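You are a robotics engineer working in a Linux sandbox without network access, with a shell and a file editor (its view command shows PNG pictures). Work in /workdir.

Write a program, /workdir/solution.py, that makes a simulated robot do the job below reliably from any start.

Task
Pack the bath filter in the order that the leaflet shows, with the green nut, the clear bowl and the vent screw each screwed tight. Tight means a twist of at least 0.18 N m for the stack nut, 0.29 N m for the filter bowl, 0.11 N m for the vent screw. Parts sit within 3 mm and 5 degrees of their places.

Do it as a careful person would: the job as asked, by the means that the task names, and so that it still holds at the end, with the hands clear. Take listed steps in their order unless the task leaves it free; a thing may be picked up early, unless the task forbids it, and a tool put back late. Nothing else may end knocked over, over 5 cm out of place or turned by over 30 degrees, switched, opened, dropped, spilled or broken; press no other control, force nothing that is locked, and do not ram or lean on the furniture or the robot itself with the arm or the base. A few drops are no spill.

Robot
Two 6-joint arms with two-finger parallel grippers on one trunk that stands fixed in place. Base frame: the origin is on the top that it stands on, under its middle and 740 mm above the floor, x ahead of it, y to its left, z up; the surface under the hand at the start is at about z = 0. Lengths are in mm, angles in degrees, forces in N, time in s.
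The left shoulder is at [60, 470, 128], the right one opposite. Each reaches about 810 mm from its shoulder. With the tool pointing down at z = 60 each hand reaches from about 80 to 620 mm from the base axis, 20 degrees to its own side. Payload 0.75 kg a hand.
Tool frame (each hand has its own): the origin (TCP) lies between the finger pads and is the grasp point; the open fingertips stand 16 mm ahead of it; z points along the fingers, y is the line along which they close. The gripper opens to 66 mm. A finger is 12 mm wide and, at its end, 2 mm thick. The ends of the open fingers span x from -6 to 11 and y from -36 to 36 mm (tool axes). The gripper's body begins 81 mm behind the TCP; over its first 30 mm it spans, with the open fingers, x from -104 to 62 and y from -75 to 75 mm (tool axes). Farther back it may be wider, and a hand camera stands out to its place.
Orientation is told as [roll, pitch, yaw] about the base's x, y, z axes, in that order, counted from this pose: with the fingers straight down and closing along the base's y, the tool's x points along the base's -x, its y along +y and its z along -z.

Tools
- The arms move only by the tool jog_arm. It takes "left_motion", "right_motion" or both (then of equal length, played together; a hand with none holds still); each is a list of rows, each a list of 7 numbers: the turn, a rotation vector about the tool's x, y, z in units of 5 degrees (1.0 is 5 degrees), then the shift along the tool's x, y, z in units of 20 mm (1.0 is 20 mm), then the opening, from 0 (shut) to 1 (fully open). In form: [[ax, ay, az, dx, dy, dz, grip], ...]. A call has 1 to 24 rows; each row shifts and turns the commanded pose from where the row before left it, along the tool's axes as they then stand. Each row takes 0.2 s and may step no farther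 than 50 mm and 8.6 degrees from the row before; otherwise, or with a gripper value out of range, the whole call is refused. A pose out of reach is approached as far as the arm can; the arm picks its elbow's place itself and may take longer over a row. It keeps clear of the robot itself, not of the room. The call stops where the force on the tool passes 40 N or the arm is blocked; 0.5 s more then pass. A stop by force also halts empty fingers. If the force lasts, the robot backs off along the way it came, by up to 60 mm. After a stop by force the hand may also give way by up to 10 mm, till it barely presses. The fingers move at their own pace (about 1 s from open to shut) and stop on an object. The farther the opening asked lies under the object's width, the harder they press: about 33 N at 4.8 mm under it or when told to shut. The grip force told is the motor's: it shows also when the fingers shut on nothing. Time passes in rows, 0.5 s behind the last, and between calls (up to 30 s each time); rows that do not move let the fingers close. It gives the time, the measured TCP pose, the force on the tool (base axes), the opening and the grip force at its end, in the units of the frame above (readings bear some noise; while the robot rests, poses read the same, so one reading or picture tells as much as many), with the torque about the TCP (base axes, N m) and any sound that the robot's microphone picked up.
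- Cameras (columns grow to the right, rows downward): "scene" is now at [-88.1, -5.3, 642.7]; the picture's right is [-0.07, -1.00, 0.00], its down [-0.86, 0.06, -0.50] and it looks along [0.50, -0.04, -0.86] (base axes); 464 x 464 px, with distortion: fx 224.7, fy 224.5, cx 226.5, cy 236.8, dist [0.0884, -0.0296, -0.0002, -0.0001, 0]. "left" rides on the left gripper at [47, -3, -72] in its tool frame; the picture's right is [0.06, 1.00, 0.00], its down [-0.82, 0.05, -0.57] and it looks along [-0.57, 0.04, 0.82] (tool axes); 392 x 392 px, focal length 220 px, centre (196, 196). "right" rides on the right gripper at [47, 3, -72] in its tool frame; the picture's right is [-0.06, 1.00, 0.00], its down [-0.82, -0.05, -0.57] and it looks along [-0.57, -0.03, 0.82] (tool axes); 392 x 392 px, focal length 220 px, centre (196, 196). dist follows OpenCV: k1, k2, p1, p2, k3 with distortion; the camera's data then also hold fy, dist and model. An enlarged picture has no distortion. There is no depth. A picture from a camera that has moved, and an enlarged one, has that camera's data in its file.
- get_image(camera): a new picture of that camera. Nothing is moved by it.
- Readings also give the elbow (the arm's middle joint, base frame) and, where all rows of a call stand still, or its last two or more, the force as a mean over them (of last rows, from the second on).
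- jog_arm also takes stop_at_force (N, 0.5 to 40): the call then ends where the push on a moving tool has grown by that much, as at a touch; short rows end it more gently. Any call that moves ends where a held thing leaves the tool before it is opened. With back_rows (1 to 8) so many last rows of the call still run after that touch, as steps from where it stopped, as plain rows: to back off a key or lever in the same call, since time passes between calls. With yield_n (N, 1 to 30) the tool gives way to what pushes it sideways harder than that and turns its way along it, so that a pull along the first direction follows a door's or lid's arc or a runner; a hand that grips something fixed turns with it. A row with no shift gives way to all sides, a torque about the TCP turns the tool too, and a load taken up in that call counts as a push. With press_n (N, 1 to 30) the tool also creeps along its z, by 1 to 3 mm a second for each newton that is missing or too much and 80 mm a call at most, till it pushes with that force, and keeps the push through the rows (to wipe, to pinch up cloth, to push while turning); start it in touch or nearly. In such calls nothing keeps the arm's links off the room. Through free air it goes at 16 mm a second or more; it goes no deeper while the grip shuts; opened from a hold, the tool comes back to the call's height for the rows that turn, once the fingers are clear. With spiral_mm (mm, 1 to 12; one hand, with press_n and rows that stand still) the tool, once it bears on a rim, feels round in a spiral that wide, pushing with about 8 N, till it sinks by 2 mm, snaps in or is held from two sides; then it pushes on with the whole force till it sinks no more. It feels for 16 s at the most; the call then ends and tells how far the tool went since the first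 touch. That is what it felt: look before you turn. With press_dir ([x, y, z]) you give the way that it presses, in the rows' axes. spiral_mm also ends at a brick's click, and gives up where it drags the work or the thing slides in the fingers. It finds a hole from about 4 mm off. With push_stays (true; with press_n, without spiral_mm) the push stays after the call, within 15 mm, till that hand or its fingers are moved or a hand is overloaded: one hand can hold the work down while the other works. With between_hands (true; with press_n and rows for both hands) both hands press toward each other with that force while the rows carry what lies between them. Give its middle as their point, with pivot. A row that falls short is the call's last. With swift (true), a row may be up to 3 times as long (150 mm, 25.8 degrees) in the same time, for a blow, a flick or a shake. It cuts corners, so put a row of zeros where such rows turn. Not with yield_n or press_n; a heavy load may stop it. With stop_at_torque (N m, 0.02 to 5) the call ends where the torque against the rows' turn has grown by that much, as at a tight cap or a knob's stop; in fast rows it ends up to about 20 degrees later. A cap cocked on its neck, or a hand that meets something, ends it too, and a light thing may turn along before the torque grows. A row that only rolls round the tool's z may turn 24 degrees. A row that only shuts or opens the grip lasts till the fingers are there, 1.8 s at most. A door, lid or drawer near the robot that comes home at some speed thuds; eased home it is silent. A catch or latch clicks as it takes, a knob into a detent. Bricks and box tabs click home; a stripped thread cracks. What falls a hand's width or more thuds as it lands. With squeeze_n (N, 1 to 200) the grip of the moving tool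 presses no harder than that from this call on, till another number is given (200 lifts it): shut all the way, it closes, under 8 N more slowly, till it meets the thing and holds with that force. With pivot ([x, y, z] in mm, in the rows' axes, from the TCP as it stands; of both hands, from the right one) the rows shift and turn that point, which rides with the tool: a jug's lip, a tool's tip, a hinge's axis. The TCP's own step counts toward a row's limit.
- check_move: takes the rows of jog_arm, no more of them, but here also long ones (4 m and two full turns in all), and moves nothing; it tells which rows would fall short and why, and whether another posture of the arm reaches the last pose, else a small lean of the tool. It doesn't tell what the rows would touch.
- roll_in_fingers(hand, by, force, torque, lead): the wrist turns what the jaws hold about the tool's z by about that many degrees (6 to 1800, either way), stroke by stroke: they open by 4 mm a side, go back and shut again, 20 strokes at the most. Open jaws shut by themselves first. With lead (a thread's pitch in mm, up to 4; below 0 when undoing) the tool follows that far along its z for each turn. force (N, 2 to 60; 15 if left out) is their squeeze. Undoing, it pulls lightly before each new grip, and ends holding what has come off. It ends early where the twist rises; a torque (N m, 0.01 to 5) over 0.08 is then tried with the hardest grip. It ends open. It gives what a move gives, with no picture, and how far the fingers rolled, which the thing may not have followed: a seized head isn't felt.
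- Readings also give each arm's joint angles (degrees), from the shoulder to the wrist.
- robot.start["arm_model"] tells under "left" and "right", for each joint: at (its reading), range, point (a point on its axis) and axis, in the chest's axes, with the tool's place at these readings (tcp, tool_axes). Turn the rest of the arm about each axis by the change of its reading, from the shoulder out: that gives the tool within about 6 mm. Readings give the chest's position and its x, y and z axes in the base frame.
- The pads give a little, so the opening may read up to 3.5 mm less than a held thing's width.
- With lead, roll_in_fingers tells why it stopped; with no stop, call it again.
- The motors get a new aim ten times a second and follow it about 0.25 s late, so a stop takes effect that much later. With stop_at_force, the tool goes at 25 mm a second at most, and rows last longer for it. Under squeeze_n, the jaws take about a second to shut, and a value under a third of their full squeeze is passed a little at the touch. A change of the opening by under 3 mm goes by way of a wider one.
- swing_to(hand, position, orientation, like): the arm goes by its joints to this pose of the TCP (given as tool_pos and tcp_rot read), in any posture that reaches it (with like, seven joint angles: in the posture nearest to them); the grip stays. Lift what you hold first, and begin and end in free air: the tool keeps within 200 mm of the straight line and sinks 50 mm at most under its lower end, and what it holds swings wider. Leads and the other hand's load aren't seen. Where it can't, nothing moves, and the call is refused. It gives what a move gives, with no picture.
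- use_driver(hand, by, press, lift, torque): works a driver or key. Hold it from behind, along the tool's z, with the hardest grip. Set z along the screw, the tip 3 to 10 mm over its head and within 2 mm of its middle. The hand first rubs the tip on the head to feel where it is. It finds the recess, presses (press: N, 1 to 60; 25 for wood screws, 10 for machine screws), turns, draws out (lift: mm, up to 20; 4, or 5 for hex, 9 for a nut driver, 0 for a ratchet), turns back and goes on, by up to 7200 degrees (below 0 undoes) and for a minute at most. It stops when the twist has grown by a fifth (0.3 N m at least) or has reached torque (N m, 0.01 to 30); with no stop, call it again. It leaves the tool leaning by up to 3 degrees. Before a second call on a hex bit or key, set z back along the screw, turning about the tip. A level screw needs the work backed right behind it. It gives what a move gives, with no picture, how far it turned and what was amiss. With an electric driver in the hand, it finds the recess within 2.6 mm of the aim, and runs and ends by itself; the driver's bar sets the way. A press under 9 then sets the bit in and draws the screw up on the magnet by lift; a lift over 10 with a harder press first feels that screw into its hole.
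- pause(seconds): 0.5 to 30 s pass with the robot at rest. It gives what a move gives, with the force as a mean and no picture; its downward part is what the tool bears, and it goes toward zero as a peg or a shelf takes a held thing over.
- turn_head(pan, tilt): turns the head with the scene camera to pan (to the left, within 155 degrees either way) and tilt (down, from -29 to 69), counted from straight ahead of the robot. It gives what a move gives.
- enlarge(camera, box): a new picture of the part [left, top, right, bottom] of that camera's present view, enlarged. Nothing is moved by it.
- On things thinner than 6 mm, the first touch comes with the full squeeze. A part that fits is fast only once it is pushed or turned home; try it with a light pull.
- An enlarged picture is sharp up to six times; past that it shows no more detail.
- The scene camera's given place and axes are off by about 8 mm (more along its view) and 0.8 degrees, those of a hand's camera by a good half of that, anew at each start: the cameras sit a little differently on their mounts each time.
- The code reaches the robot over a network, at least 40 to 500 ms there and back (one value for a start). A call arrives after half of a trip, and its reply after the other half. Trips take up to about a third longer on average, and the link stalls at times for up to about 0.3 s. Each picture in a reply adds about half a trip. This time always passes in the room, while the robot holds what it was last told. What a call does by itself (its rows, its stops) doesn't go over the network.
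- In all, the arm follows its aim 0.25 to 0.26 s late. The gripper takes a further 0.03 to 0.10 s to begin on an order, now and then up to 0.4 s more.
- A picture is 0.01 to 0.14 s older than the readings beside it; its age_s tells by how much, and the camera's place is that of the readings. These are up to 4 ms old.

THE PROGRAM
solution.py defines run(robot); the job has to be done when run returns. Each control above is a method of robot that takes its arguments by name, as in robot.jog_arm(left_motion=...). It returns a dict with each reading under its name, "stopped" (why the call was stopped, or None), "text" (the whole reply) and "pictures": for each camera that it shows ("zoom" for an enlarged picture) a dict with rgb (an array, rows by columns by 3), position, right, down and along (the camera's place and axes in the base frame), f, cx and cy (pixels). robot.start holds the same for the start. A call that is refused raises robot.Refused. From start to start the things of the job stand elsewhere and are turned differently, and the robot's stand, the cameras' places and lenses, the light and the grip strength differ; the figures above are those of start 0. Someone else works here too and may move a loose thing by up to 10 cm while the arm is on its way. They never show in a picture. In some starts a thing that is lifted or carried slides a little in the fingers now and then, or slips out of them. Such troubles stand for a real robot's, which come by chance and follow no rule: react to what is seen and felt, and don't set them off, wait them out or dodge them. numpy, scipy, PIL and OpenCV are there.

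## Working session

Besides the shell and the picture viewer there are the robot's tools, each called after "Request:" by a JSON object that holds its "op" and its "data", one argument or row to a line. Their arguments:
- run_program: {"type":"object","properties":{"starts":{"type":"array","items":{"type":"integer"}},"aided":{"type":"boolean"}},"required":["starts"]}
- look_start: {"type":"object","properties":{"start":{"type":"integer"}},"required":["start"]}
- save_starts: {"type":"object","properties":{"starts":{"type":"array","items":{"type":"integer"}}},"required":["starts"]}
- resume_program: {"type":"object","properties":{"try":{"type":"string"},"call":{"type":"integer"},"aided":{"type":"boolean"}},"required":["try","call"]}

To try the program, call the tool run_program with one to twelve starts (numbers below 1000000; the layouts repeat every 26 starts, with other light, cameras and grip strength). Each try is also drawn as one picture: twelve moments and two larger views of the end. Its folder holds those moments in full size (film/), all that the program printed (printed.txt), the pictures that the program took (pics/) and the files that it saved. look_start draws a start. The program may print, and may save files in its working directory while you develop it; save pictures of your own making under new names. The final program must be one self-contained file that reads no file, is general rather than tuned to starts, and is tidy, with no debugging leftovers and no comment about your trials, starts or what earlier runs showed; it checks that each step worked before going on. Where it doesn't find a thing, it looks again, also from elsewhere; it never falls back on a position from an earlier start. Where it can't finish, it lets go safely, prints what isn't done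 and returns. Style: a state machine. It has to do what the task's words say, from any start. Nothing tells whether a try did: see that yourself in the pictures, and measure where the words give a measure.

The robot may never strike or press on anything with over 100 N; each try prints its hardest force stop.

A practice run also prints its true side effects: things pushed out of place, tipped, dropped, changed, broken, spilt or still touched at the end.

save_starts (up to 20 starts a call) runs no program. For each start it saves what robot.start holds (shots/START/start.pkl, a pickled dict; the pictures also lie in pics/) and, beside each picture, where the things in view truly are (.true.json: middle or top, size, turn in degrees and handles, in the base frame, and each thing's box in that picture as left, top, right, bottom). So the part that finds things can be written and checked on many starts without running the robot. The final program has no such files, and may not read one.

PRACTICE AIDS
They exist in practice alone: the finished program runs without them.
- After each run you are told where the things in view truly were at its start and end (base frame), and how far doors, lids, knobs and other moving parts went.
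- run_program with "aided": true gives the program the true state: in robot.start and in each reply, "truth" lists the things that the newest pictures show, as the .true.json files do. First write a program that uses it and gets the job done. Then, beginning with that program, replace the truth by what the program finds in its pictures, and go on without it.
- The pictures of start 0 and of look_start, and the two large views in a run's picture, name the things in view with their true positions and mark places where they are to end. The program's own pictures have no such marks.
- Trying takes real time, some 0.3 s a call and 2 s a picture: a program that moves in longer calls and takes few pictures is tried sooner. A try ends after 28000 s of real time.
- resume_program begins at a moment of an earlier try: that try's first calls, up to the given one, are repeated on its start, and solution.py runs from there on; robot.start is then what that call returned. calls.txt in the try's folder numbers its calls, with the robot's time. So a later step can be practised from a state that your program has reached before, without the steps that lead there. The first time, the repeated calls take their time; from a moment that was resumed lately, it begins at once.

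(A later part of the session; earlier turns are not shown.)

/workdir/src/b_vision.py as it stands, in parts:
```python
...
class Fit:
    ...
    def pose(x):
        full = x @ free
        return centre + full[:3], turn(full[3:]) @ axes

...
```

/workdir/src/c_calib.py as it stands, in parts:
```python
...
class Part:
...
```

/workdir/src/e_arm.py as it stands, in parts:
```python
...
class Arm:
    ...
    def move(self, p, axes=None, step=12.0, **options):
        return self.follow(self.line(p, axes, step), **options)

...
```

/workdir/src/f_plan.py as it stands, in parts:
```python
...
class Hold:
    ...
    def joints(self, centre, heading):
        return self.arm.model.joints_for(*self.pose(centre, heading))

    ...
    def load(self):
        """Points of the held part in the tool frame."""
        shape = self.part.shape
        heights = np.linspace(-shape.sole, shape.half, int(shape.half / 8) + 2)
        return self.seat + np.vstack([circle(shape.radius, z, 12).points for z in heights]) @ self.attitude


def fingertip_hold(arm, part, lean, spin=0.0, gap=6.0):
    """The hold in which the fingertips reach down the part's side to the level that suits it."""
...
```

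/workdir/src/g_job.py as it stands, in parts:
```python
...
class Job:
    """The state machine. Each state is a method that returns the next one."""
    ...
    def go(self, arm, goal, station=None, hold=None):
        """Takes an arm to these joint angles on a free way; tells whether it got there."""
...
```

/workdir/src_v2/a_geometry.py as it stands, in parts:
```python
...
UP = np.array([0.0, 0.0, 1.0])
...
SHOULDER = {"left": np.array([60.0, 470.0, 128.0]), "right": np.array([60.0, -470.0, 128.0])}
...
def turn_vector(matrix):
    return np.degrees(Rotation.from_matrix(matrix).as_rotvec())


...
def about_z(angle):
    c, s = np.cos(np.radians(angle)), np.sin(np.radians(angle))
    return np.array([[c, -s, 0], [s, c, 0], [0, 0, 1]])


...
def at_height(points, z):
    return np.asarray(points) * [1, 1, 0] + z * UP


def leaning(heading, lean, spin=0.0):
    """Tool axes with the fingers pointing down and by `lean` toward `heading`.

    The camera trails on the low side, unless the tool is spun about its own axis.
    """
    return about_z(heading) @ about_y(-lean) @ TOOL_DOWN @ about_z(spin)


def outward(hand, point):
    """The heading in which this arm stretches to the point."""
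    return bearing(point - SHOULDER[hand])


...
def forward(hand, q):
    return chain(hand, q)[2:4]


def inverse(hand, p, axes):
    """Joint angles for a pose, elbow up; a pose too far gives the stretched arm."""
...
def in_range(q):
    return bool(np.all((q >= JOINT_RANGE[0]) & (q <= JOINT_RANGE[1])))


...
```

```bash
cd /workdir; cat src/c_calib.py src/d_world.py; cat devrun.py
```

```text
# ---------------------------------------------------------------------------- calibration


class ArmModel:
    """How an arm's true pose differs from the read one, and where its camera truly sits."""

    # Joint offsets, give of the three pitch joints per N m, shift and turn of the camera, shift of the foot.
    SPREAD = np.r_[0.8, 0.5, 0.6, 3.0, 3.0, 3.0, 0.04, 0.1, 0.25, 6.0, 6.0, 6.0, 0.3, 0.3, 0.3, 9.0, 2.5, 2.5]

    def __init__(self, hand):
        self.hand = hand
        side = 1 if hand == "right" else -1
        along, right = unit(np.array([-0.5741, -0.0343 * side, 0.8181])), np.array([-0.0597 * side, 0.9982, 0])
        down = unit(np.cross(along, right))
        self.mount = np.array([47.5, 2.87 * side, -71.5]), np.stack([np.cross(down, along), down, along], 1)
        self.values = np.zeros(len(self.SPREAD))

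    def joint_error(self, q, values=None):
        values = self.values if values is None else values
        error = values[:6].copy()
        error[[1, 2, 4]] += values[6:9] * gravity_load(self.hand, q)[[1, 2, 4]]
        return error

    def true_pose(self, q, values=None):
        values = self.values if values is None else values
        p, axes = forward(self.hand, q + self.joint_error(q, values))
        return p + values[15:], axes

    def joints_for(self, p, axes):
        """The read joint angles at which the tool truly has this pose."""
        q = inverse(self.hand, p - self.values[15:], axes)
        return q - self.joint_error(q - self.values[:6])

    def camera(self, p, axes, values=None):
        values = self.values if values is None else values
        return p + axes @ (self.mount[0] + values[9:12]), axes @ turn(values[12:15]) @ self.mount[1]

    def place(self, view, values=None):
        view.tool = self.true_pose(view.joints, values)
        view.eye, view.axes = self.camera(*view.tool, values)


class SceneModel:
    """How the scene camera's true place differs from the told one."""

    SPREAD = np.r_[8.0, 8.0, 10.0, 0.8, 0.8, 0.8]

    def __init__(self):
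        self.values = np.zeros(6)

    def place(self, view, values=None):
        values = self.values if values is None else values
        view.eye, view.axes = view.told[0] + view.told[1] @ values[:3], view.told[1] @ turn(values[3:])


@dataclass(eq=False)
class Sighting:
    """A part's middle in the frame of the camera that saw it."""
    view: View
    kind: str
    local: np.ndarray
    quality: float

    def spot(self):
        return on_level(self.view.eye, self.view.eye + self.view.axes @ self.local, SHAPES[self.kind].middle)


@dataclass(eq=False)
class Part:
    kind: str
    centre: np.ndarray
    sightings: list = field(default_factory=list)
    seen: int = 3
    failures: list = field(default_factory=list)

    @property
    def shape(self):
        return ALL_SHAPES[self.kind]

    def block(self):
        return Block(at_height(self.centre, 0), self.centre[2] + self.shape.half, self.shape.radius)


def sight(view, **where):
    return [Sighting(view, fit.kind, view.local(fit.centre), fit.visible * fit.support)
            for fit in find_parts(view, **where)]


def adjust(models, parts):
    """Fits the cameras' errors and the parts' places to all sightings together."""
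    parts = [part for part in parts if len({s.view for s in part.sightings}) > 1]
    pairs = [(i, s) for i, part in enumerate(parts) for s in part.sightings]
    views = list({s.view: None for _, s in pairs})
    which_part = np.array([i for i, _ in pairs])
    which_view = np.array([views.index(s.view) for _, s in pairs])
    seen = np.array([s.local for _, s in pairs])
    ray = unit(seen)
    across = unit(np.cross(ray, [0, 1, 0]))
    sigma = np.array([(0.12 + 0.3 / s.view.focal[0] * s.local[2]) / s.quality ** 2
                      * (3 if s.kind == "seal ring" else 1) for _, s in pairs])
    whiten = np.stack([across, np.cross(ray, across), ray * (sigma / (0.08 * norm(seen)))[:, None]], 1)
    whiten /= sigma[:, None, None]
    ends = np.cumsum([0] + [len(m.values) for m in models.values()])
    spans = {name: slice(a, b) for name, a, b in zip(models, ends, ends[1:])}
    spread = np.concatenate([m.SPREAD for m in models.values()])
    heights = np.array([[SHAPES[part.kind].middle] for part in parts])
    placed = {}

    def residual(x):
        for name, model in models.items():
            if not np.array_equal(placed.get(name), x[spans[name]]):
                placed[name] = x[spans[name]].copy()
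                for view in views:
                    if view.camera == name:
                        model.place(view, placed[name])
        centres = np.hstack([x[ends[-1]:].reshape(-1, 2), heights])[which_part]
        eyes, axes = np.array([v.eye for v in views])[which_view], np.array([v.axes for v in views])[which_view]
        error = np.einsum("nij,nj->ni", whiten, np.einsum("ni,nij->nj", centres - eyes, axes) - seen)
        size = np.maximum(norm(error), 1e-6)
        tempered = error * (np.sqrt(4 * np.log1p(size ** 2 / 4)) / size)[:, None]
        return np.r_[tempered.ravel(), x[:ends[-1]] / spread]

    start = np.concatenate([m.values for m in models.values()] + [part.centre[:2] for part in parts])
    result = least_squares(residual, start, method="trf", max_nfev=25, diff_step=None)
    for name, model in models.items():
        model.values = result.x[spans[name]]
    for part, xy, z in zip(parts, result.x[ends[-1]:].reshape(-1, 2), heights):
        part.centre = np.r_[xy, z]
    return norm(residual(result.x)[:3 * len(pairs)].reshape(-1, 3))


def common_shift(sightings, parts):
    """The shift that lays most of one picture's sightings on known parts."""
    gaps = np.array([(part.centre - s.spot())[:2] for s in sightings for part in parts if part.kind == s.kind]
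                    or np.zeros((0, 2)))
    gaps = gaps[norm(gaps) < 70]
    if not len(gaps):
        return np.zeros(3)
    close = norm(gaps[:, None] - gaps[None]) < 14
    return np.r_[gaps[close[np.argmax(close.sum(1) - norm(gaps) / 100)]].mean(0), 0]


def gather(sightings, parts, gate, shift=0.0, add=True):
    """Adds each sighting to the nearest part of its kind, or makes a new part of it."""
    for s in sightings:
        spot = s.spot() + shift
        near = min((p for p in parts if p.kind == s.kind), key=lambda p: norm(p.centre - spot), default=None)
        if near and norm(near.centre - spot) < gate:
            near.sightings.append(s)
        elif add:
            parts.append(Part(s.kind, spot, [s]))


def calibrate(models, views):
    """Calibrates all cameras from pictures of the loose parts; gives these and the typical misfit."""
    parts = []
    for view in views:
        models[view.camera].place(view)
        if view.camera == "scene":
            gather(sight(view), parts, 15)
    for view in views:
        if view.camera != "scene":
            sightings = sight(view)
            gather(sightings, parts, 22, common_shift(sightings, parts), add=False)
    adjust(models, parts)
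    sightings = []
    for view in views:
        models[view.camera].place(view)
        sightings += sight(view)
    sightings.sort(key=lambda s: -s.quality)
    for gate in (15, 8):
        parts = []
        gather(sightings, parts, gate)
        misfit = adjust(models, parts)
        for view in views:
            models[view.camera].place(view)
    return best_parts(parts), np.median(misfit)


def best_parts(parts):
    """Of each kind, as many of the best seen as the job has."""
    ranked = sorted(parts, key=lambda part: -sum(s.quality ** 4 for s in part.sightings))
    return [part for kind, shape in SHAPES.items() for part in [p for p in ranked if p.kind == kind][:shape.count]]


# ---------------------------------------------------------------------------- what is in the way

LEAFLET_SLANT = 0.54


def box_points(xs, ys, zs, spacing=11.0):
    """Points on the faces of a box."""
    axes = [np.linspace(a, b, int((b - a) / spacing) + 2) for a, b in (xs, ys, zs)]
    grid = np.stack(np.meshgrid(*axes), -1).reshape(-1, 3)
    return grid[((grid == grid.min(0)) | (grid == grid.max(0))).any(1)]


# In the tool frame: the finger rail, the camera, the bracket opposite it, and the wrist.
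HAND_BODY = np.vstack([box_points((-24, 29), (-75, 75), (-111, -81)),
                       [47, 0, -72] + box_points((-21, 21), (-21, 21), (-23, 0)) @ about_y(-35).T,
                       box_points((-120, -60), (-35, 35), (-135, -89), 18),
                       box_points((-35, 35), (-35, 35), (-225, -111), 28)])
FINGER_BODY = np.array([[x, y, z] for z in (16.5, 12, 6, 0, -10, -20, -32, -44, -56, -68)
                        for x in np.linspace(np.interp(z, (-60, -20, 16.5), (-28, -9, -6)),
                                             np.interp(z, (-60, -20, 16.5), (33, 15, 8.5)), 3)
                        for y in (0, np.interp(z, (-60, -20, 16.5), (26, 21, 2)))])


def hand_points(p, axes, opening):
    finger = FINGER_BODY + [0, opening / 2, 0]
    return p + np.vstack([finger, finger * [1, -1, 1], HAND_BODY]) @ axes.T


@dataclass(eq=False)
class Block:
    """An upright obstacle: a box with rounded corners, which may lean back along its x."""
    centre: np.ndarray
    top: float
    radius: float = 0.0
    half: tuple = (0.0, 0.0)
    axes: np.ndarray = field(default_factory=lambda: np.eye(3))
    slant: float = 0.0

    def distance(self, points):
        local = (points - self.centre) @ self.axes
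        x = np.maximum(np.abs(local[:, 0] - self.slant * points[:, 2]) - self.half[0], 0)
        aside = np.hypot(x, np.maximum(np.abs(local[:, 1]) - self.half[1], 0)) - self.radius
        above = points[:, 2] - self.top
        return np.where((aside > 0) & (above > 0), np.hypot(aside, above), np.maximum(aside, above))


def paper(colour):
    """Where a picture has the warm white of card and paper."""
    r, g, b = np.moveaxis(colour, -1, 0)
    return (g > 1.2) | ((g > 1.05) & (r - b > 0.045))


def leaflet_blocks(view):
    """The leaflets that stand in a row at the back of the bench, leaning away."""
    xs, ys, zs = np.arange(400, 660, 3.0), np.arange(-600, 600, 6.0), np.arange(10, 150, 4.0)
    floor = np.stack(np.meshgrid(xs, ys, [0.0], indexing="ij"), -1)[:, :, 0]
    white = paper(view.sample(view.colour, view.project(floor))).mean(1)
    front = xs[ndimage.gaussian_filter1d(white, 2.0, order=1).argmax()] - 3
    sheet = np.stack(np.broadcast_arrays(front + LEAFLET_SLANT * zs[:, None], ys, zs[:, None]), -1)
    columns = ndimage.binary_closing(paper(view.sample(view.colour, view.project(sheet))).mean(0) > 0.15, np.ones(7))
    runs = [ys[run] for run in ndimage.find_objects(ndimage.label(columns)[0])]
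    return [Block(np.array([front + 100, run.mean(), 0]), 285, 2, (98, np.ptp(run) / 2 + 6), slant=LEAFLET_SLANT - 0.03)
            for run in runs if len(run) > 12]


def clutter_map(views):
    """Where on the bench the pictures agree that something lies."""
    votes = seen = None
    for view in views:
        plan = Plan(view, 6.0)
        if votes is None:
            votes, seen = np.zeros((2,) + plan.points.shape[:2])
        colour = plan.lay(view.colour)
        r, g, b = np.moveaxis(colour, 2, 0)
        votes[plan.cut] += plan.valid * (paper(colour) | (g < 0.5) | (np.abs(r - b) > 0.17 * g))
        seen[plan.cut] += plan.valid
    return plan.points, ndimage.binary_opening(votes >= 0.55 * seen, np.ones((2, 2)))


class World:
    """The head, the loose parts and everything else that a hand has to keep clear of."""

    CLUTTER_TOP = 15.0

    def __init__(self, head, leaflets):
        self.head, self.leaflets = head, leaflets
        self.parts = []
        self.fitted = []
        self.rest = []
        self.taken = self.clutter = None

    def map_clutter(self, views):
        """Notes what lies on the bench besides the head and the parts."""
        self.taken = clutter_map(views)
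        rings = [at_height(part.centre, 0) for part in self.parts if part.kind == "seal ring"]
        self.rest = [Block(ring, 12, 1, (21, 35), self.head.axes) for ring in rings]
        self.explain(self.head_blocks() + [part.block() for part in self.parts] + [Block(ring, 12, 44) for ring in rings])

    def explain(self, blocks):
        """Takes what these blocks cover off the map of clutter."""
        points, taken = self.taken
        for block in blocks:
            taken &= block.distance(at_height(points.reshape(-1, 3), -99)).reshape(taken.shape) > 7
        self.clutter = (ndimage.distance_transform_edt(~taken) - 0.5) * Plan.CELL

    def add(self, part):
        self.parts.append(part)
        self.explain([part.block()])

    def notice(self, view, **where):
        """Brings the loose parts up to date with a picture; gives those that it shows."""
        shown = []
        for sighting in sorted(sight(view, **where), key=lambda s: -s.quality):
            spot = sighting.spot()
            ray = np.linspace(spot, on_level(view.eye, spot, min(view.eye[2], ROD_TOP)), 20)
            if min(block.distance(ray).min() for block in self.filter_blocks() + self.leaflets) < 0:
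                continue
            part = min((p for p in self.parts if p.kind == sighting.kind), key=lambda p: norm(p.centre - spot), default=None)
            if part is None or norm(part.centre - spot) > 25:
                if sighting.quality < 0.6:
                    continue
                part = Part(sighting.kind, spot, seen=0)
                self.add(part)
            elif norm(part.centre - spot) > 0.02 * norm(spot - view.eye):
                part.centre = spot
            part.seen += 1
            shown.append(part)
        return shown

    def head_blocks(self):
        centre, axes = self.head.centre, self.head.axes
        return [Block(centre, BOX_TOP + 2, 1, (44, 44), axes), Block(centre, 9, 1, (12, 68), axes),
                *(Block(centre + axes @ [55, y, 0], 23, 7, (9, 0), axes) for y in (-23, 23))]

    def filter_blocks(self):
        """The boss, the rod and what has been fitted on them."""
        cylinders = [(BOSS_RADIUS, 0, BOSS_TOP), (ROD_RADIUS, 0, ROD_TOP), *self.fitted]
        return [Block(self.head.centre, high + 1, radius) for radius, _, high in cylinders
                if not any(r >= radius and h > high for r, _, h in cylinders)]

    def fixed(self):
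        return [*self.head_blocks(), *self.filter_blocks(), *self.rest, *self.leaflets,
                Block(np.zeros(3), 60, 46), Block(np.zeros(3), 650, 26),
                *(Block(at_height(shoulder, 0), top, radius) for shoulder in SHOULDER.values()
                  for top, radius in ((12, 104), (80, 74), (170, 58)))]

    def distances(self, points, but=None, far=np.inf):
        """How far each point is from the nearest obstacle, up to `far`."""
        low, high = points.min(0), points.max(0)
        middle, size = (low + high)[None] / 2, norm(high - low) / 2
        least = np.full(len(points), far)
        for block in self.fixed() + [part.block() for part in self.parts if part is not but]:
            if block.top + far > low[2] and block.distance(middle)[0] < 1.2 * size + far:
                least = np.minimum(least, block.distance(points))
        if self.clutter is not None and low[2] < self.CLUTTER_TOP + far:
            cells = (points[:, :2] - [BENCH_X[0], BENCH_Y[0]]) / Plan.CELL
            aside = ndimage.map_coordinates(self.clutter, cells.T, order=1, mode="nearest")
            least = np.minimum(least, np.maximum(aside, points[:, 2] - self.CLUTTER_TOP))
        return least

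    def arm_clearance(self, arm, q, opening, load=None, but=None):
        """The clearance of an arm at these read joint angles; `load` are points of a held part in the tool frame."""
        p, axes = arm.model.true_pose(q)
        elbow, wrist = chain(arm.hand, q)[:2]
        points = hand_points(p, axes, opening)
        body_height = points[2 * len(FINGER_BODY):, 2].min()
        if load is not None:
            points = np.vstack([points, p + load @ axes.T])
        forearm = np.linspace(elbow, wrist, 12)
        return min(self.distances(points, but, 40.0).min(), body_height, self.distances(forearm, but, 75.0).min() - 35)


# ---- development harness
import pickle, os, traceback
np.set_printoptions(suppress=True, precision=2, linewidth=200)
class Counting:
    def __init__(s, robot): s._r = robot; s.n = 0; s.start = robot.start; s.Refused = robot.Refused; s.last = robot.start
    def __getattr__(s, k):
        f = getattr(s._r, k)
        def call(**kw):
            s.n += 1
            s.last = f(**kw)
            r = s.last
            with open('replies.txt', 'a') as fo:
                fo.write('%d %s %s %s\n' % (s.n, k, {a: (len(b) if 'motion' in a else b) for a, b in kw.items()}, ' '.join('%s=%s' % (a.replace('contact_', ''), r[a]) for a in r if a.split('_')[0] in HANDS and (a.split('_')[0] + '_motion' in kw or a.split('_')[0] == kw.get('hand')) and 'elbow' not in a)))
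            if 'crack' in r.get('text','') or 'thud' in r.get('text','') or 'click' in r.get('text',''):
                with open('log.txt', 'a') as fo: fo.write('%4d SOUND %s\n' % (s.n, [l for l in r['text'].split('\n') if 'crack' in l or 'thud' in l or 'click' in l]))
            if r.get('stopped'):
                with open('log.txt', 'a') as fo: fo.write('%4d STOP %s %s\n' % (s.n, k, r['stopped']))
            return s.last
        return call
def _fmt(x):
    if isinstance(x, (float, np.floating)): return '%.2f' % x
    if isinstance(x, (tuple, list)): return '(' + ', '.join(map(_fmt, x)) + ')'
    return str(x)
def _log(self, *a, view=None, fit=None):
    tag = ''
    if view is not None:
        _log.k += 1; tag = ' [v%d]' % _log.k
        im = cv2.resize(np.clip(view.rgb, 0, 255).astype(np.uint8), None, fx=2, fy=2, interpolation=cv2.INTER_CUBIC)
        for f in (fit if isinstance(fit, list) else [fit]):
            if f:
                o = (rims if a[0] == 'rod' else part_outline)(f.kind, (view.eye - f.centre) @ f.axes); P = f.centre + o.points @ f.axes.T
                for u in np.clip(view.project(P[view.unscreened(P)]), -99, 999) * 2 - .5: cv2.circle(im, tuple(np.int32(u * 16)), 24, (0, 255, 255), -1, cv2.LINE_AA, 4)
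        cv2.putText(im, '%d %s' % (_log.k, a[0]), (5, 25), 0, 0.8, (255, 255, 0), 2)
        cv2.imwrite('v%03d.jpg' % _log.k, im[..., ::-1])
        d = dict(view.__dict__); d['rgb'] = view.rgb.astype(np.uint8); d['colour'] = None; d['cues'] = {}; d['masks'] = {}; d['screens'] = []
        pickle.dump((d, [f and dict(f.__dict__) for f in (fit if isinstance(fit, list) else [fit])]), open('v%03d.pkl' % _log.k, 'wb'))
    with open('log.txt', 'a') as f: f.write('%4d %6.1f ' % (self.robot.n, self.robot.last.get('clock', 0)) + ' '.join(map(_fmt, a)) + tag + '\n')
_log.k = 0
Job.log = _log
class _P(pickle.Pickler):
    def persistent_id(s, o):
        if isinstance(o, Counting): return 'robot'
        if isinstance(o, type) and o.__name__ in globals() and globals()[o.__name__] is o and o.__module__ == Job.__module__: return 'class:' + o.__name__
class _U(pickle.Unpickler):
    def persistent_load(s, k): return s.robot if k == 'robot' else globals()[k[6:]]
def run(robot):
    robot = Counting(robot)
    if RESUME:
        u = _U(open(RESUME, 'rb')); u.robot = robot
        job, name, robot.n = u.load()
        state = getattr(job, STATE or name)
    else:
        job = Job(robot); state = job.survey
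    while state:
        job.log('==', state.__name__, job.done)
        _P(open('s%04d_%s.pkl' % (robot.n, state.__name__), 'wb')).dump((job, state.__name__, robot.n))
        try: state = state()
        except Exception:
            job.log(traceback.format_exc()); print(traceback.format_exc()[-600:]); break
    print('ended at step', job.done)
RESUME = STATE = None
```

```bash
cd /workdir; awk '$1>=207 && $1<=266' runs/034_start1/log.txt | cut -c1-170; cat runs/034_start1/printed.txt | tail -20 | cut -c1-400; ls runs/034_start1 | grep -v "^s0\|^v0"
```

```text
 207  315.8 == choose 6
 207  315.8 choose felt pad right [ 209.97 -401.36    4.  ] 6.67 -55.41 24.00 False
 207  315.8 == approach 6
 210    0.0 look ([0.66 1.57 0.31], 1.00, 1.00) () [v32]
 210    0.0 == grasp 6
 212    0.0 rod ([-0.07  0.16  0.2 ], 1.00, 0.88) [v33]
 213  327.5   sink [  0.4   -0.48 -43.2 ]
 213  327.5   centre [  0.4   -0.48 -43.2 ]
 213  327.5 == back_off 6
 216  330.4 == choose 6
 216  330.4 choose felt pad right [ 210.76 -399.97    4.  ] 6.17 -85.09 24.00 False
 216  330.4 == approach 6
 218    0.0 look ([-0.1  -0.36  0.39], 1.00, 1.00) () [v34]
 218    0.0 == grasp 6
 220    0.0 rod ([0.1  0.48 0.13], 1.00, 0.89) [v35]
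 221  338.9   sink [ -0.57   0.45 -41.3 ]
 221  338.9   centre [ -0.57   0.45 -41.3 ]
 221  338.9 == back_off 6
 224  341.8 == choose 6
 224  341.8 choose felt pad right [ 210.77 -400.15    4.  ] 4.67 -55.14 24.00 False
 224  341.8 == approach 6
 226    0.0 look ([-0.18  0.19  0.13], 1.00, 1.00) () [v36]
 226    0.0 == grasp 6
 228    0.0 rod ([-0.06  0.17  0.17], 1.00, 0.95) [v37]
 229  349.3   sink [ -0.68   0.48 -43.98]
 229  349.3   centre [ -0.68   0.48 -43.98]
 229  349.3 == back_off 6
 232  352.2 == choose 6
 232  352.2 choose felt pad right [  41.49 -341.46    4.  ] 5.33 258.20 20.00 True
 232  352.2 == approach 6
 234    0.0 look ([0.68 1.15 1.87], 1.00, 1.00) () [v38]
 234    0.0 == grasp 6
 236    0.0 rod ([-0.64 -0.06  3.  ], 1.00, 1.00) [v39]
 237  362.1   sink [ -7.1   -0.25 -46.39]
 237  362.1   centre [ -7.1   -0.25 -46.39]
 238  362.9   centre [ -7.72  -1.44 -58.06]
 239  363.6   centre [ -4.24  -0.84 -62.48]
 240  364.4   centre [ -8.92  -1.58 -61.97]
 241  365.2   centre [ -5.17  -0.79 -63.12]
 242  366.0 == back_off 6
 245  369.1 == choose 6
 245  369.1 choose felt pad right [  41.76 -339.85    4.  ] 5.17 -72.02 20.00 True
 245  369.1 == approach 6
 247    0.0 look ([ 0.13 -0.23  2.34], 1.00, 1.00) () [v40]
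 247    0.0 == grasp 6
 249    0.0 rod ([-0.39  0.    2.93], 1.00, 1.00) [v41]
 250  377.5   sink [ -0.48  -0.24 -59.98]
 250  377.5   centre [ -0.48  -0.24 -59.98]
 250  377.5 == back_off 6
 253  380.6 == choose 6
 253  380.6 choose felt pad right [  41.53 -339.85    4.  ] 3.50 248.08 20.00 True
 253  380.6 == approach 6
 255    0.0 look ([ 1.3  -1.05  2.2 ], 1.00, 1.00) () [v42]
 255    0.0 == grasp 6
 258    0.0 rod ([-0.34  0.86  3.51], 1.00, 1.00) [v43]
 260  389.2   sink [  19.87   -3.33 -209.72]
 260  389.2   centre [  19.87   -3.33 -209.72]
 261  390.8   centre [  19.51  -27.07 -246.34]
 262  393.1   centre [  19.08  -61.09 -265.89]
 263  396.4   centre [  97.17   -2.72 -302.11]
 264  397.2   centre [  95.58   -2.39 -301.09]
 265  398.0 == back_off 6
Not done: felt pad, grid disc, carbon pad, grid disc, felt pad, press disc, stack nut, filter bowl, vent screw
ended at step 6
calls.txt
film
film.png
log.txt
pics
printed.txt
replies.txt
solution.py
```

```bash
cd /workdir; sed -n '208,214p;233,238p' runs/034_start1/replies.txt | cut -c1-420; sed -n '208,216p' runs/034_start1/calls.txt | cut -c1-400
```

```text
208 jog_arm {'left_motion': 17} left_tool_pos=[282.7, 467.0, 320.2] left_tcp_rot=[-0.2, -1.1, -1.5] left_force=[0.5, -0.2, -6.2] left_moment=[-0.06, -0.29, -0.04] left_width=66.0 left_grip_force=0.1 left_joint angles=[0.6, -23.7, 0.0, 95.6, 0.2, 107.1, -0.9]
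209 jog_arm {'right_motion': 21} right_tool_pos=[213.0, -401.2, 61.9] right_tcp_rot=[-2.3, -24.4, -52.4] right_force=[6.3, 5.3, -2.1] right_moment=[0.31, 0.0, 0.03] right_width=53.6 right_grip_force=0.0 right_joint angles=[51.8, -22.6, 0.0, 150.5, -25.8, 63.4, 118.7]
210 get_image {'camera': 'right'} 
211 jog_arm {'right_motion': 4} right_tool_pos=[213.0, -401.3, 61.9] right_tcp_rot=[-2.3, -24.4, -52.4] right_force=[4.8, 3.1, -1.9] right_moment=[0.34, -0.07, 0.01] right_width=53.6 right_grip_force=0.1 right_joint angles=[51.8, -22.7, 0.0, 150.5, -25.9, 63.4, 118.7]
212 get_image {'camera': 'right'} 
213 jog_arm {'right_motion': 7} right_tool_pos=[213.0, -401.6, 64.1] right_tcp_rot=[-2.1, -24.3, -52.0] right_force=[0.2, 1.5, 5.4] right_moment=[-0.2, 0.18, -0.15] right_width=53.6 right_grip_force=0.1 right_joint angles=[51.8, -23.3, 0.0, 150.5, -25.8, 63.6, 118.0]
214 jog_arm {'right_motion': 1} right_tool_pos=[212.8, -402.3, 104.1] right_tcp_rot=[-2.6, -24.0, -50.0] right_force=[-0.7, -0.3, -4.9] right_moment=[0.09, -0.16, 0.04] right_width=53.6 right_grip_force=0.0 right_joint angles=[51.6, -29.5, 0.0, 145.6, -23.9, 73.3, 111.1]
233 jog_arm {'right_motion': 18} right_tool_pos=[49.9, -344.2, 109.1] right_tcp_rot=[0.1, 22.0, 81.2] right_force=[1.6, 1.0, 5.4] right_moment=[-0.3, -0.13, 0.01] right_width=51.8 right_grip_force=0.0 right_joint angles=[89.4, -24.4, 0.0, 140.4, 3.2, 85.8, 7.4]
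234 get_image {'camera': 'right'} 
235 jog_arm {'right_motion': 10} right_tool_pos=[49.5, -342.8, 79.7] right_tcp_rot=[0.4, 21.9, 81.2] right_force=[1.0, 1.3, 4.9] right_moment=[-0.3, 0.01, 0.08] right_width=51.8 right_grip_force=0.0 right_joint angles=[89.3, -20.7, 0.0, 144.0, 3.5, 78.4, 6.8]
236 get_image {'camera': 'right'} 
237 jog_arm {'right_motion': 10} right_tool_pos=[47.9, -343.5, 66.5] right_tcp_rot=[0.8, 22.2, 81.1] right_force=[-0.5, 1.4, 4.6] right_moment=[-0.3, -0.12, 0.1] right_width=51.8 right_grip_force=0.0 right_joint angles=[89.4, -18.6, 0.0, 145.5, 4.0, 75.1, 6.5]
238 jog_arm {'right_motion': 1} right_tool_pos=[48.9, -346.3, 78.3] right_tcp_rot=[1.9, 15.6, 81.4] right_force=[-0.6, 6.6, 3.1] right_moment=[-0.24, 0.1, -0.03] right_width=51.8 right_grip_force=0.0 right_joint angles=[88.9, -26.9, 0.0, 147.3, 4.0, 74.9, 6.1]
208 319.8 s jog_arm
209 324.7 s jog_arm
210 324.8 s get_image
211 325.6 s jog_arm
212 325.7 s get_image
213 327.5 s jog_arm
214 328.3 s jog_arm
215 329.1 s jog_arm
216 330.4 s jog_arm
```

View /workdir/runs/034_start1/film.png

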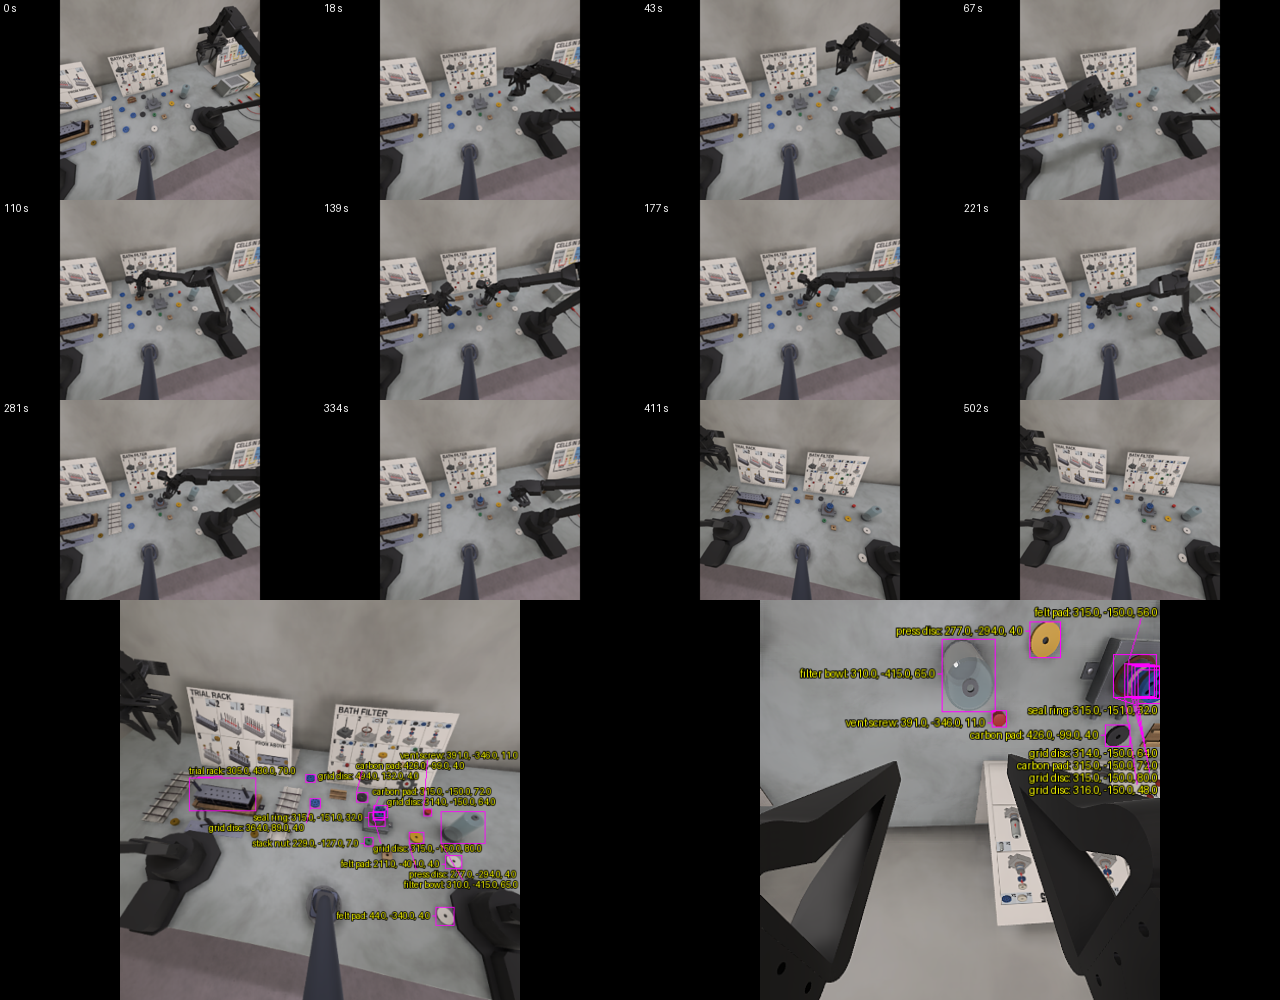

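```bash
cd /workdir; ls runs/034_start1 | grep "^s020[0-9]\|^s021"; cat build.sh; cat > x3.py <<'EOF'

RESUME='/workdir/runs/034_start1/s0210_grasp.pkl'; STATE='exp'
def exp(self):
    arm = self.hold.arm; part = self.hold.part
    f = open('chk.txt', 'w')
    def check(q):
        p0, a0 = arm.command
        p, a = forward(arm.hand, q)
        row = np.r_[turn_vector(a0.T @ a) / 5, (p - p0) @ a0 / 20, arm.grip].tolist()
        return self.robot.check_move(right_motion=[row])
    r = check(self.hold.joints(part.centre, self.heading))
    f.write(repr({k: v for k, v in r.items() if k != 'pictures'}) + '\n')
    r = check(self.hold.joints(part.centre + 60 * UP, self.heading))
    f.write(repr({k: v for k, v in r.items() if k != 'pictures'}) + '\n')
    for centre in ([210, -401, 4.], [42, -340, 4.]):
        centre = np.array(centre)
        for lean, spin in ((24, 0), (10, 0), (0, 0), (20, 180)):
            hold = fingertip_hold(arm, Part('felt pad', centre), lean, spin)
            for off in range(0, 360, 45):
                q = hold.joints(centre, outward('right', centre) + off)
                if in_range(q):
                    f.write('%s %d %d %d %s %s\n' % (centre, lean, spin, off, q.round(), check(q)['text'].replace('\n', ' | ')))
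    f.close()
Job.exp = exp
EOF
./build.sh devrun.py x3.py
```

```text
s0201_lower.pkl
s0202_release.pkl
s0205_inspect.pkl
s0207_approach.pkl
s0207_choose.pkl
s0210_grasp.pkl
s0213_back_off.pkl
s0216_approach.pkl
s0216_choose.pkl
s0218_grasp.pkl
#!/bin/sh
# usage: build.sh [extra files]  -> solution.py
cd /workdir; cat src/[a-z]_*.py "$@" > solution.py; python3 -m py_compile solution.py
```

Request:
{"op": "resume_program", "data": {
  "try": "034_start1",
  "call": 210
}}

```text
start 1: the program ran to its end; ended at 327 s after 27 calls; force stops 0; side effects: none; picture: runs/035_start1/film.png
truly, at the start (base frame, mm): seal ring middle [425.0, 0.0, 14.0], turned -90.0 degrees; grid disc middle [494.0, 132.0, 4.0], turned 112.0 degrees; felt pad middle [132.0, -92.0, 4.0], turned 54.0 degrees; grid disc middle [285.0, 20.0, 4.0], turned 83.0 degrees; carbon pad middle [267.0, -48.0, 4.0], turned 95.0 degrees; grid disc middle [364.0, 89.0, 4.0], turned 127.0 degrees; felt pad middle [44.0, -340.0, 4.0], turned 151.0 degrees; grid disc middle [197.0, 88.0, 4.0], turned -84.0 degrees; carbon pad middle [426.0, -99.0, 4.0], turned 149.0 degrees; grid disc middle [389.0, -270.0, 4.0], turned 36.0 degrees; felt pad middle [211.0, -401.0, 4.0], turned 52.0 degrees; press disc middle [277.0, -294.0, 4.0], turned 27.0 degrees; stack nut middle [229.0, -127.0, 7.0], turned -9.0 degrees; filter bowl middle [310.0, -415.0, 65.0], turned 109.0 degrees; vent screw middle [391.0, -346.0, 11.0], turned 66.0 degrees; trial rack middle [305.0, 430.0, 70.0], turned -90.0 degrees
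truly, at the end (base frame, mm): seal ring middle [315.0, -151.0, 32.0], turned -113.0 degrees; grid disc middle [494.0, 132.0, 4.0], turned 112.0 degrees; grid disc middle [314.0, -150.0, 64.0], turned 72.0 degrees; carbon pad middle [315.0, -150.0, 72.0], turned 80.0 degrees; grid disc middle [364.0, 89.0, 4.0], turned 127.0 degrees; felt pad middle [44.0, -340.0, 4.0], turned 151.0 degrees; grid disc middle [315.0, -150.0, 80.0], turned -106.0 degrees; carbon pad middle [426.0, -99.0, 4.0], turned 149.0 degrees; felt pad middle [211.0, -401.0, 4.0], turned 52.0 degrees; press disc middle [277.0, -294.0, 4.0], turned 27.0 degrees; stack nut middle [229.0, -127.0, 7.0], turned -9.0 degrees; filter bowl middle [310.0, -415.0, 65.0], turned 109.0 degrees; vent screw middle [391.0, -346.0, 11.0], turned 66.0 degrees; trial rack middle [305.0, 430.0, 70.0], turned -90.0 degrees; rack hanger middle [185.0, 430.0, 66.0], turned -88.0 degrees; rack leaflet middle [579.0, 430.0, 133.0], turned -90.0 degrees
ended at step 6
```

```bash
cd /workdir; cat runs/035_start1/chk.txt | cut -c1-420
```

```text
{'stopped': None, 'text': "right hand would fall short: row 1 (row 1: the arm would meet the robot's body; short by 42.0 mm and 1.0 degrees; no clear posture reaches the last pose from here; it does with the tool turned by [-8.0, 11.0, -6.0] degrees about the base axes)", 'right hand would fall short': "row 1 (row 1: the arm would meet the robot's body; short by 42.0 mm and 1.0 degrees; no clear posture reaches the l
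{'stopped': None, 'text': 'every row is in reach', 'every row is in reach': ''}
[ 210. -401.    4.] 24 0 90 [  -2.  -11.  152.   27.   55. -137.] right hand would fall short: row 1 (row 1: the arm would meet the robot's body; short by 42.0 mm and 172.0 degrees; another posture of the arm reaches the last pose)
[ 210. -401.    4.] 24 0 135 [  10.   -3.  143.   13.   64. -160.] right hand would fall short: row 1 (row 1: joint 6 at its end (1 is at the shoulder); short by 14.0 mm and 47.0 degrees; another posture of the arm reaches the last pose)
[ 210. -401.    4.] 24 0 225 [ 39.  -3. 143. -14.  63. 156.] every row is in reach
[ 210. -401.    4.] 24 0 270 [ 50. -12. 152. -27.  55. 133.] right hand would fall short: row 1 (row 1: the arm would meet the robot's body; short by 42.0 mm and 10.0 degrees; no clear posture reaches the last pose from here; it does with the tool turned by [-6.0, 12.0, -6.0] degrees about the base axes)
[ 210. -401.    4.] 10 0 90 [  13.  -18.  154.   14.   48. -113.] right hand would fall short: row 1 (row 1: the arm would meet the robot's body; short by 45.0 mm and 172.0 degrees; no clear posture reaches the last pose from here; it does with the tool turned by [-14.0, 4.0, 2.0] degrees about the base axes)
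[ 210. -401.    4.] 10 0 135 [  17.  -13.  150.    8.   53. -149.] right hand would fall short: row 1 (row 1: joint 6 at its end (1 is at the shoulder); short by 18.0 mm and 59.0 degrees; another posture of the arm reaches the last pose)
[ 210. -401.    4.] 10 0 225 [ 31. -13. 150.  -8.  53. 145.] right hand would fall short: row 1 (row 1: the arm would meet the robot's body; short by 43.0 mm and 55.0 degrees; another posture of the arm reaches the last pose)
[ 210. -401.    4.] 10 0 270 [ 35. -18. 154. -14.  48. 109.] right hand would fall short: row 1 (row 1: the arm would meet the robot's body; short by 44.0 mm and 18.0 degrees; no clear posture reaches the last pose from here; it does with the tool turned by [-7.0, 13.0, -3.0] degrees about the base axes)
[ 210. -401.    4.] 0 0 0 [ 24. -18. 154.  -0.  46.  -2.] right hand would fall short: row 1 (row 1: the arm would meet the robot's body; short by 46.0 mm and 84.0 degrees; another posture of the arm reaches the last pose)
[ 210. -401.    4.] 0 0 45 [ 25. -18. 154.  -0.  46. -46.] right hand would fall short: row 1 (row 1: the arm would meet the robot's body; short by 46.0 mm and 127.0 degrees; no clear posture reaches the last pose from here; it does with the tool turned by [-14.0, 5.0, 0.0] degrees about the base axes)
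[ 210. -401.    4.] 0 0 90 [ 25. -19. 154.  -0.  46. -91.] right hand would fall short: row 1 (row 1: the arm would meet the robot's body; short by 46.0 mm and 170.0 degrees; no clear posture reaches the last pose from here; it does with the tool turned by [-14.0, 5.0, 0.0] degrees about the base axes)
[ 210. -401.    4.] 0 0 135 [  25.  -19.  155.   -0.   46. -136.] right hand would fall short: row 1 (row 1: joint 6 at its end (1 is at the shoulder); short by 22.0 mm and 67.0 degrees; another posture of the arm reaches the last pose)
[ 210. -401.    4.] 0 0 225 [ 23. -19. 155.  -0.  46. 132.] right hand would fall short: row 1 (row 1: the arm would meet the robot's body; short by 46.0 mm and 59.0 degrees; no clear posture reaches the last pose from here; it does with the tool turned by [5.0, 14.0, 0.0] degrees about the base axes)
[ 210. -401.    4.] 0 0 270 [ 23. -19. 154.  -0.  46.  87.] right hand would fall short: row 1 (row 1: the arm would meet the robot's body; short by 46.0 mm and 27.0 degrees; no clear posture reaches the last pose from here; it does with the tool turned by [-7.0, 13.0, 0.0] degrees about the base axes)
[ 210. -401.    4.] 0 0 315 [ 23. -18. 154.  -0.  46.  42.] right hand would fall short: row 1 (row 1: the arm would meet the robot's body; short by 46.0 mm and 44.0 degrees; another posture of the arm reaches the last pose)
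[ 210. -401.    4.] 20 180 90 [  0. -13. 152.  23.  53.  47.] right hand would fall short: row 1 (row 1: the arm would meet the robot's body; short by 44.0 mm and 47.0 degrees; another posture of the arm reaches the last pose)
[ 210. -401.    4.] 20 180 135 [ 11.  -5. 144.  12.  61.  22.] right hand would fall short: row 1 (row 1: the arm would meet the robot's body; short by 42.0 mm and 56.0 degrees; another posture of the arm reaches the last pose)
[ 210. -401.    4.] 20 180 180 [ 24.  -2. 141.  -0.  63.  -2.] every row is in reach
[ 210. -401.    4.] 20 180 225 [ 38.  -5. 144. -12.  60. -25.] every row is in reach
[ 210. -401.    4.] 20 180 270 [ 48. -13. 152. -24.  53. -51.] right hand would fall short: row 1 (row 1: the arm would meet the robot's body; short by 44.0 mm and 170.0 degrees; no clear posture reaches the last pose from here; it does with the tool turned by [-14.0, 4.0, -3.0] degrees about the base axes)
[  42. -340.    4.] 24 0 135 [  79.   -9.  150.   12.   63. -163.] right hand would fall short: row 1 (row 1: the arm would meet the robot's body; short by 181.0 mm and 71.0 degrees; no clear posture reaches the last pose from here; it does with the tool turned by [-8.0, -11.0, 6.0] degrees about the base axes)
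[  42. -340.    4.] 24 0 225 [114. -10. 150. -13.  63. 158.] right hand would fall short: row 1 (row 1: the arm would meet the robot's body; short by 181.0 mm and 19.0 degrees; no clear posture reaches the last pose from here)
[  42. -340.    4.] 20 180 135 [ 80. -11. 151.  11.  60.  19.] right hand would fall short: row 1 (row 1: the arm would meet the robot's body; short by 180.0 mm and 115.0 degrees; no clear posture reaches the last pose from here; it does with the tool turned by [-8.0, -12.0, 5.0] degrees about the base axes)
[  42. -340.    4.] 20 180 180 [ 96.  -9. 148.  -1.  62.  -3.] right hand would fall short: row 1 (row 1: the arm would meet the robot's body; short by 184.0 mm and 156.0 degrees; another posture of the arm reaches the last pose)
[  42. -340.    4.] 20 180 225 [112. -12. 151. -12.  60. -24.] right hand would fall short: row 1 (row 1: the arm would meet the robot's body; short by 186.0 mm and 163.0 degrees; no clear posture reaches the last pose from here)
```

```bash
cd /workdir; cat lib.py; ls shots | tr '\n' ' '; python3 - <<'EOF'
import json,glob,numpy as np
for s in range(26):
    fs=glob.glob(f'shots/{s}/pics/*scene*.true.json') or glob.glob(f'shots/{s}/*scene*.true.json')
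    if not fs: print(s,'none'); continue
    d=json.load(open(fs[0]))
    if s==0: print(str(d)[:400])
    d=d if isinstance(d,list) else d.get('things',d)
    out=[]
    for t in d:
        p=np.array(t.get('middle') or t.get('top'))
        r=np.hypot(p[0]-60,p[1]+470); r0=np.hypot(*p[:2])
        if r<215 or r0<150: out.append((t['name'],p[:2].round().tolist(),int(r),int(r0)))
    if out: print(s,out)
EOF
```

```text
import sys,time,pickle,glob,os
os.environ['OMP_NUM_THREADS']='1';os.environ['OPENBLAS_NUM_THREADS']='1'
exec(compile(''.join(open(f).read() for f in sorted(glob.glob('/workdir/src/[a-z]_*.py'))),'/workdir/solution.py','exec'))
from PIL import Image
np.set_printoptions(suppress=True,linewidth=180,precision=2)
STARTS=[0,1,2,3,4,5,7,8,9,10,11,12]
class FakeRobot:
    def __init__(s,start): s.start=start
def getlog(s):
    L=pickle.load(open(sorted(glob.glob(f'/workdir/runs/01[3-5]_start{s}/log.pkl'))[0],'rb'))
    arms={h:Arm(FakeRobot(L['start']),h) for h in HANDS}
    models={'scene':SceneModel(),**{h:a.model for h,a in arms.items()}};last={}
    def mk(c,P,own=True):
        v=View(P,c,arms.get(c));models[c].place(v)
        if own:
            col=v.bench_colour();v.balance(col if col is not None else last[c].bench);last[c]=v
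        else: v.balance(last[c].bench_colour_in(v))
        return v
    S=mk('scene',L['scene'])
    views=[mk(c,P,c!='scene') for c,P in L['views']];near=[(mk(c,P),mk(c,Z,False)) for c,P,Z in L['near']]
    return L,models,S,views,near
def draw(v,lines,K=3,c=None,half=None,gain=1.2):
    im=cv2.resize(np.clip(v.rgb*gain,0,255).astype(np.uint8),None,fx=K,fy=K,interpolation=cv2.INTER_CUBIC)
    for L in lines:
        for u in np.clip(v.project(np.array(L,float)),-99,999)*K-.5: cv2.circle(im,tuple(np.int32(u*16)),12,(255,0,0),-1,cv2.LINE_AA,4)
    if c is not None:
        half=np.array(half)*np.ones(2,int);u=np.clip(v.project(np.array(c,float))*K,half,v.size*K-half).astype(int);im=im[u[1]-half[1]:u[1]+half[1],u[0]-half[0]:u[0]+half[0]]
    return im
def tile(ims,cols,path='/workdir/v/a.png'):
    h=max(i.shape[0] for i in ims);w=max(i.shape[1] for i in ims);out=np.zeros((h*-(-len(ims)//cols),w*cols,3),np.uint8)
    for k,i in enumerate(ims): out[k//cols*h:k//cols*h+i.shape[0],k%cols*w:k%cols*w+i.shape[1]]=i
    Image.fromarray(out).save(path)
def getcal(s):
    L,models,S,views,near=getlog(s)
    for k,v in pickle.load(open(f'/workdir/v/cal{s}.pkl','rb')).items(): models[k].values=v
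    for v in [S]+views+[x for n in near for x in n]: models[v.camera].place(v)
    return L,models,S,views,near
def getview(run,k):
    d,fits=pickle.load(open(f'/workdir/runs/{run}/v{k:03d}.pkl','rb'))
    v=View.__new__(View);v.__dict__.update(d);v.rgb=v.rgb.astype(np.float32);v.balance(v.bench)
    return v,[f and Fit(**f) for f in fits]
class _U(pickle.Unpickler):
    def persistent_load(s,k):
        if k=='robot': return None
        return globals()[k[6:]]
def getstate(run,name,n=None):
    fs=sorted(glob.glob(f'/workdir/runs/{run}/s*_{name}.pkl'))
    return [_U(open(f,'rb')).load() for f in fs]
def logged(run,tag):
    import re
    return [(int(l.split()[0]),int(re.search(r'\[v(\d+)\]',l).group(1))) for l in open(f'/workdir/runs/{run}/log.txt') if len(l.split())>2 and l.split()[2]==tag and '[v' in l]
0 1 10 11 12 13 14 15 16 17 18 19 2 20 21 22 23 24 25 3 4 5 6 7 8 9 {'time_s': 0.0, 'things': [{'name': 'seal ring', 'centre': [475.0, 100.0, 14.0], 'size': [58.0, 58.0, 4.0], 'yaw': -90.0, 'tilt': 0, 'foot_top_z': [12.0, 16.0], 'box': [183, 190, 200, 202]}, {'name': 'grid disc', 'centre': [361.0, 166.0, 4.0], 'size': [42.0, 42.0, 8.0], 'yaw': -105.0, 'tilt': 0, 'foot_top_z': [0.0, 8.0], 'box': [165, 218, 178, 229]}, {'name': 'felt pad', 'centre': [330.0, -359.0, Traceback (most recent call last):
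  File "<stdin>", line 11, in <module>
IndexError: too many indices for array: array is 0-dimensional, but 1 were indexed
```

```bash
cd /workdir; python3 - <<'EOF'
import json,glob,numpy as np
for s in range(26):
    fs=glob.glob(f'shots/{s}/pics/*scene*.true.json') or glob.glob(f'shots/{s}/*scene*.true.json')
    d=json.load(open(fs[0]))['things']
    out=[]
    for t in d:
        p=np.array(t['centre'])
        r=np.hypot(p[0]-60,p[1]+470); r0=np.hypot(*p[:2])
        if r<215 or r0<150: out.append((t['name'][:5],p[:2].round().tolist(),int(r),int(r0)))
    if out: print(s,out)
EOF
cat > x3.py <<'EOF'

RESUME='/workdir/runs/034_start1/s0210_grasp.pkl'; STATE='exp'
def exp(self):
    import re
    arm = self.hold.arm
    f = open('chk.txt', 'w')
    arm.move(arm.pose[0] + [20, 20, 120])
    self.go(arm, inverse('right', np.array([200., -250, 300]), leaning(57, 0)))
    q0 = inverse('right', *arm.command)
    rng = np.random.default_rng(0)
    def rows(poses):
        p0, a0 = arm.command; out = []
        for p, a in poses:
            out.append(np.r_[turn_vector(a0.T @ a) / 5, (p - p0) @ a0 / 20, arm.grip].tolist()); p0, a0 = p, a
        return out
    n = 0
    while n < 450:
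        r, b = rng.uniform(105, 215), rng.uniform(0, 110)
        c = at_height(SHOULDER['right'], 0) + r * about_z(b)[:, 0] + 17 * UP
        lean, off, spin = rng.choice([0, 10, 18, 24, 32, 40]), rng.uniform(0, 360), rng.choice([0, 180, 0, 180, 90, -90])
        a = leaning(b + off, lean, spin)
        qs = [inverse('right', c + h * UP, a) for h in (230, 100, 0)]
        if not all(in_range(q) for q in qs): continue
        n += 1
        poses = [forward('right', q) for q in np.linspace(q0, qs[0], 5)[1:]] + [(c + h * UP, a) for h in np.arange(200, -1, -12.5)]
        t = self.robot.check_move(right_motion=rows(poses))['text']
        f.write('%s|%s\n' % (np.r_[r, b, lean, off, spin].round(2).tolist(), t.replace('\n', ' ')))
    f.close()
Job.exp = exp
EOF
./build.sh devrun.py x3.py
```

```text
0 [('felt ', [210.0, -327.0], 207, 388)]
1 [('felt ', [44.0, -340.0], 130, 342), ('felt ', [211.0, -401.0], 166, 453)]
2 [('grid ', [104.0, -10.0], 462, 104)]
3 [('vent ', [94.0, 94.0], 565, 132)]
6 [('carbo', [71.0, -84.0], 386, 109)]
12 [('felt ', [119.0, -73.0], 401, 139)]
14 [('filte', [70.0, -262.0], 208, 271), ('vent ', [117.0, -27.0], 446, 120)]
15 [('felt ', [112.0, -61.0], 412, 127)]
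16 [('carbo', [74.0, -258.0], 212, 268), ('stack', [241.0, -472.0], 181, 529)]
17 [('carbo', [132.0, -277.0], 205, 306), ('felt ', [118.0, -47.0], 426, 127)]
19 [('grid ', [112.0, 36.0], 508, 117)]
21 [('carbo', [227.0, -419.0], 174, 476)]
22 [('grid ', [80.0, 43.0], 513, 90), ('press', [128.0, -272.0], 209, 300)]
23 [('felt ', [138.0, -44.0], 433, 144)]
25 [('grid ', [136.0, 34.0], 509, 140)]
```

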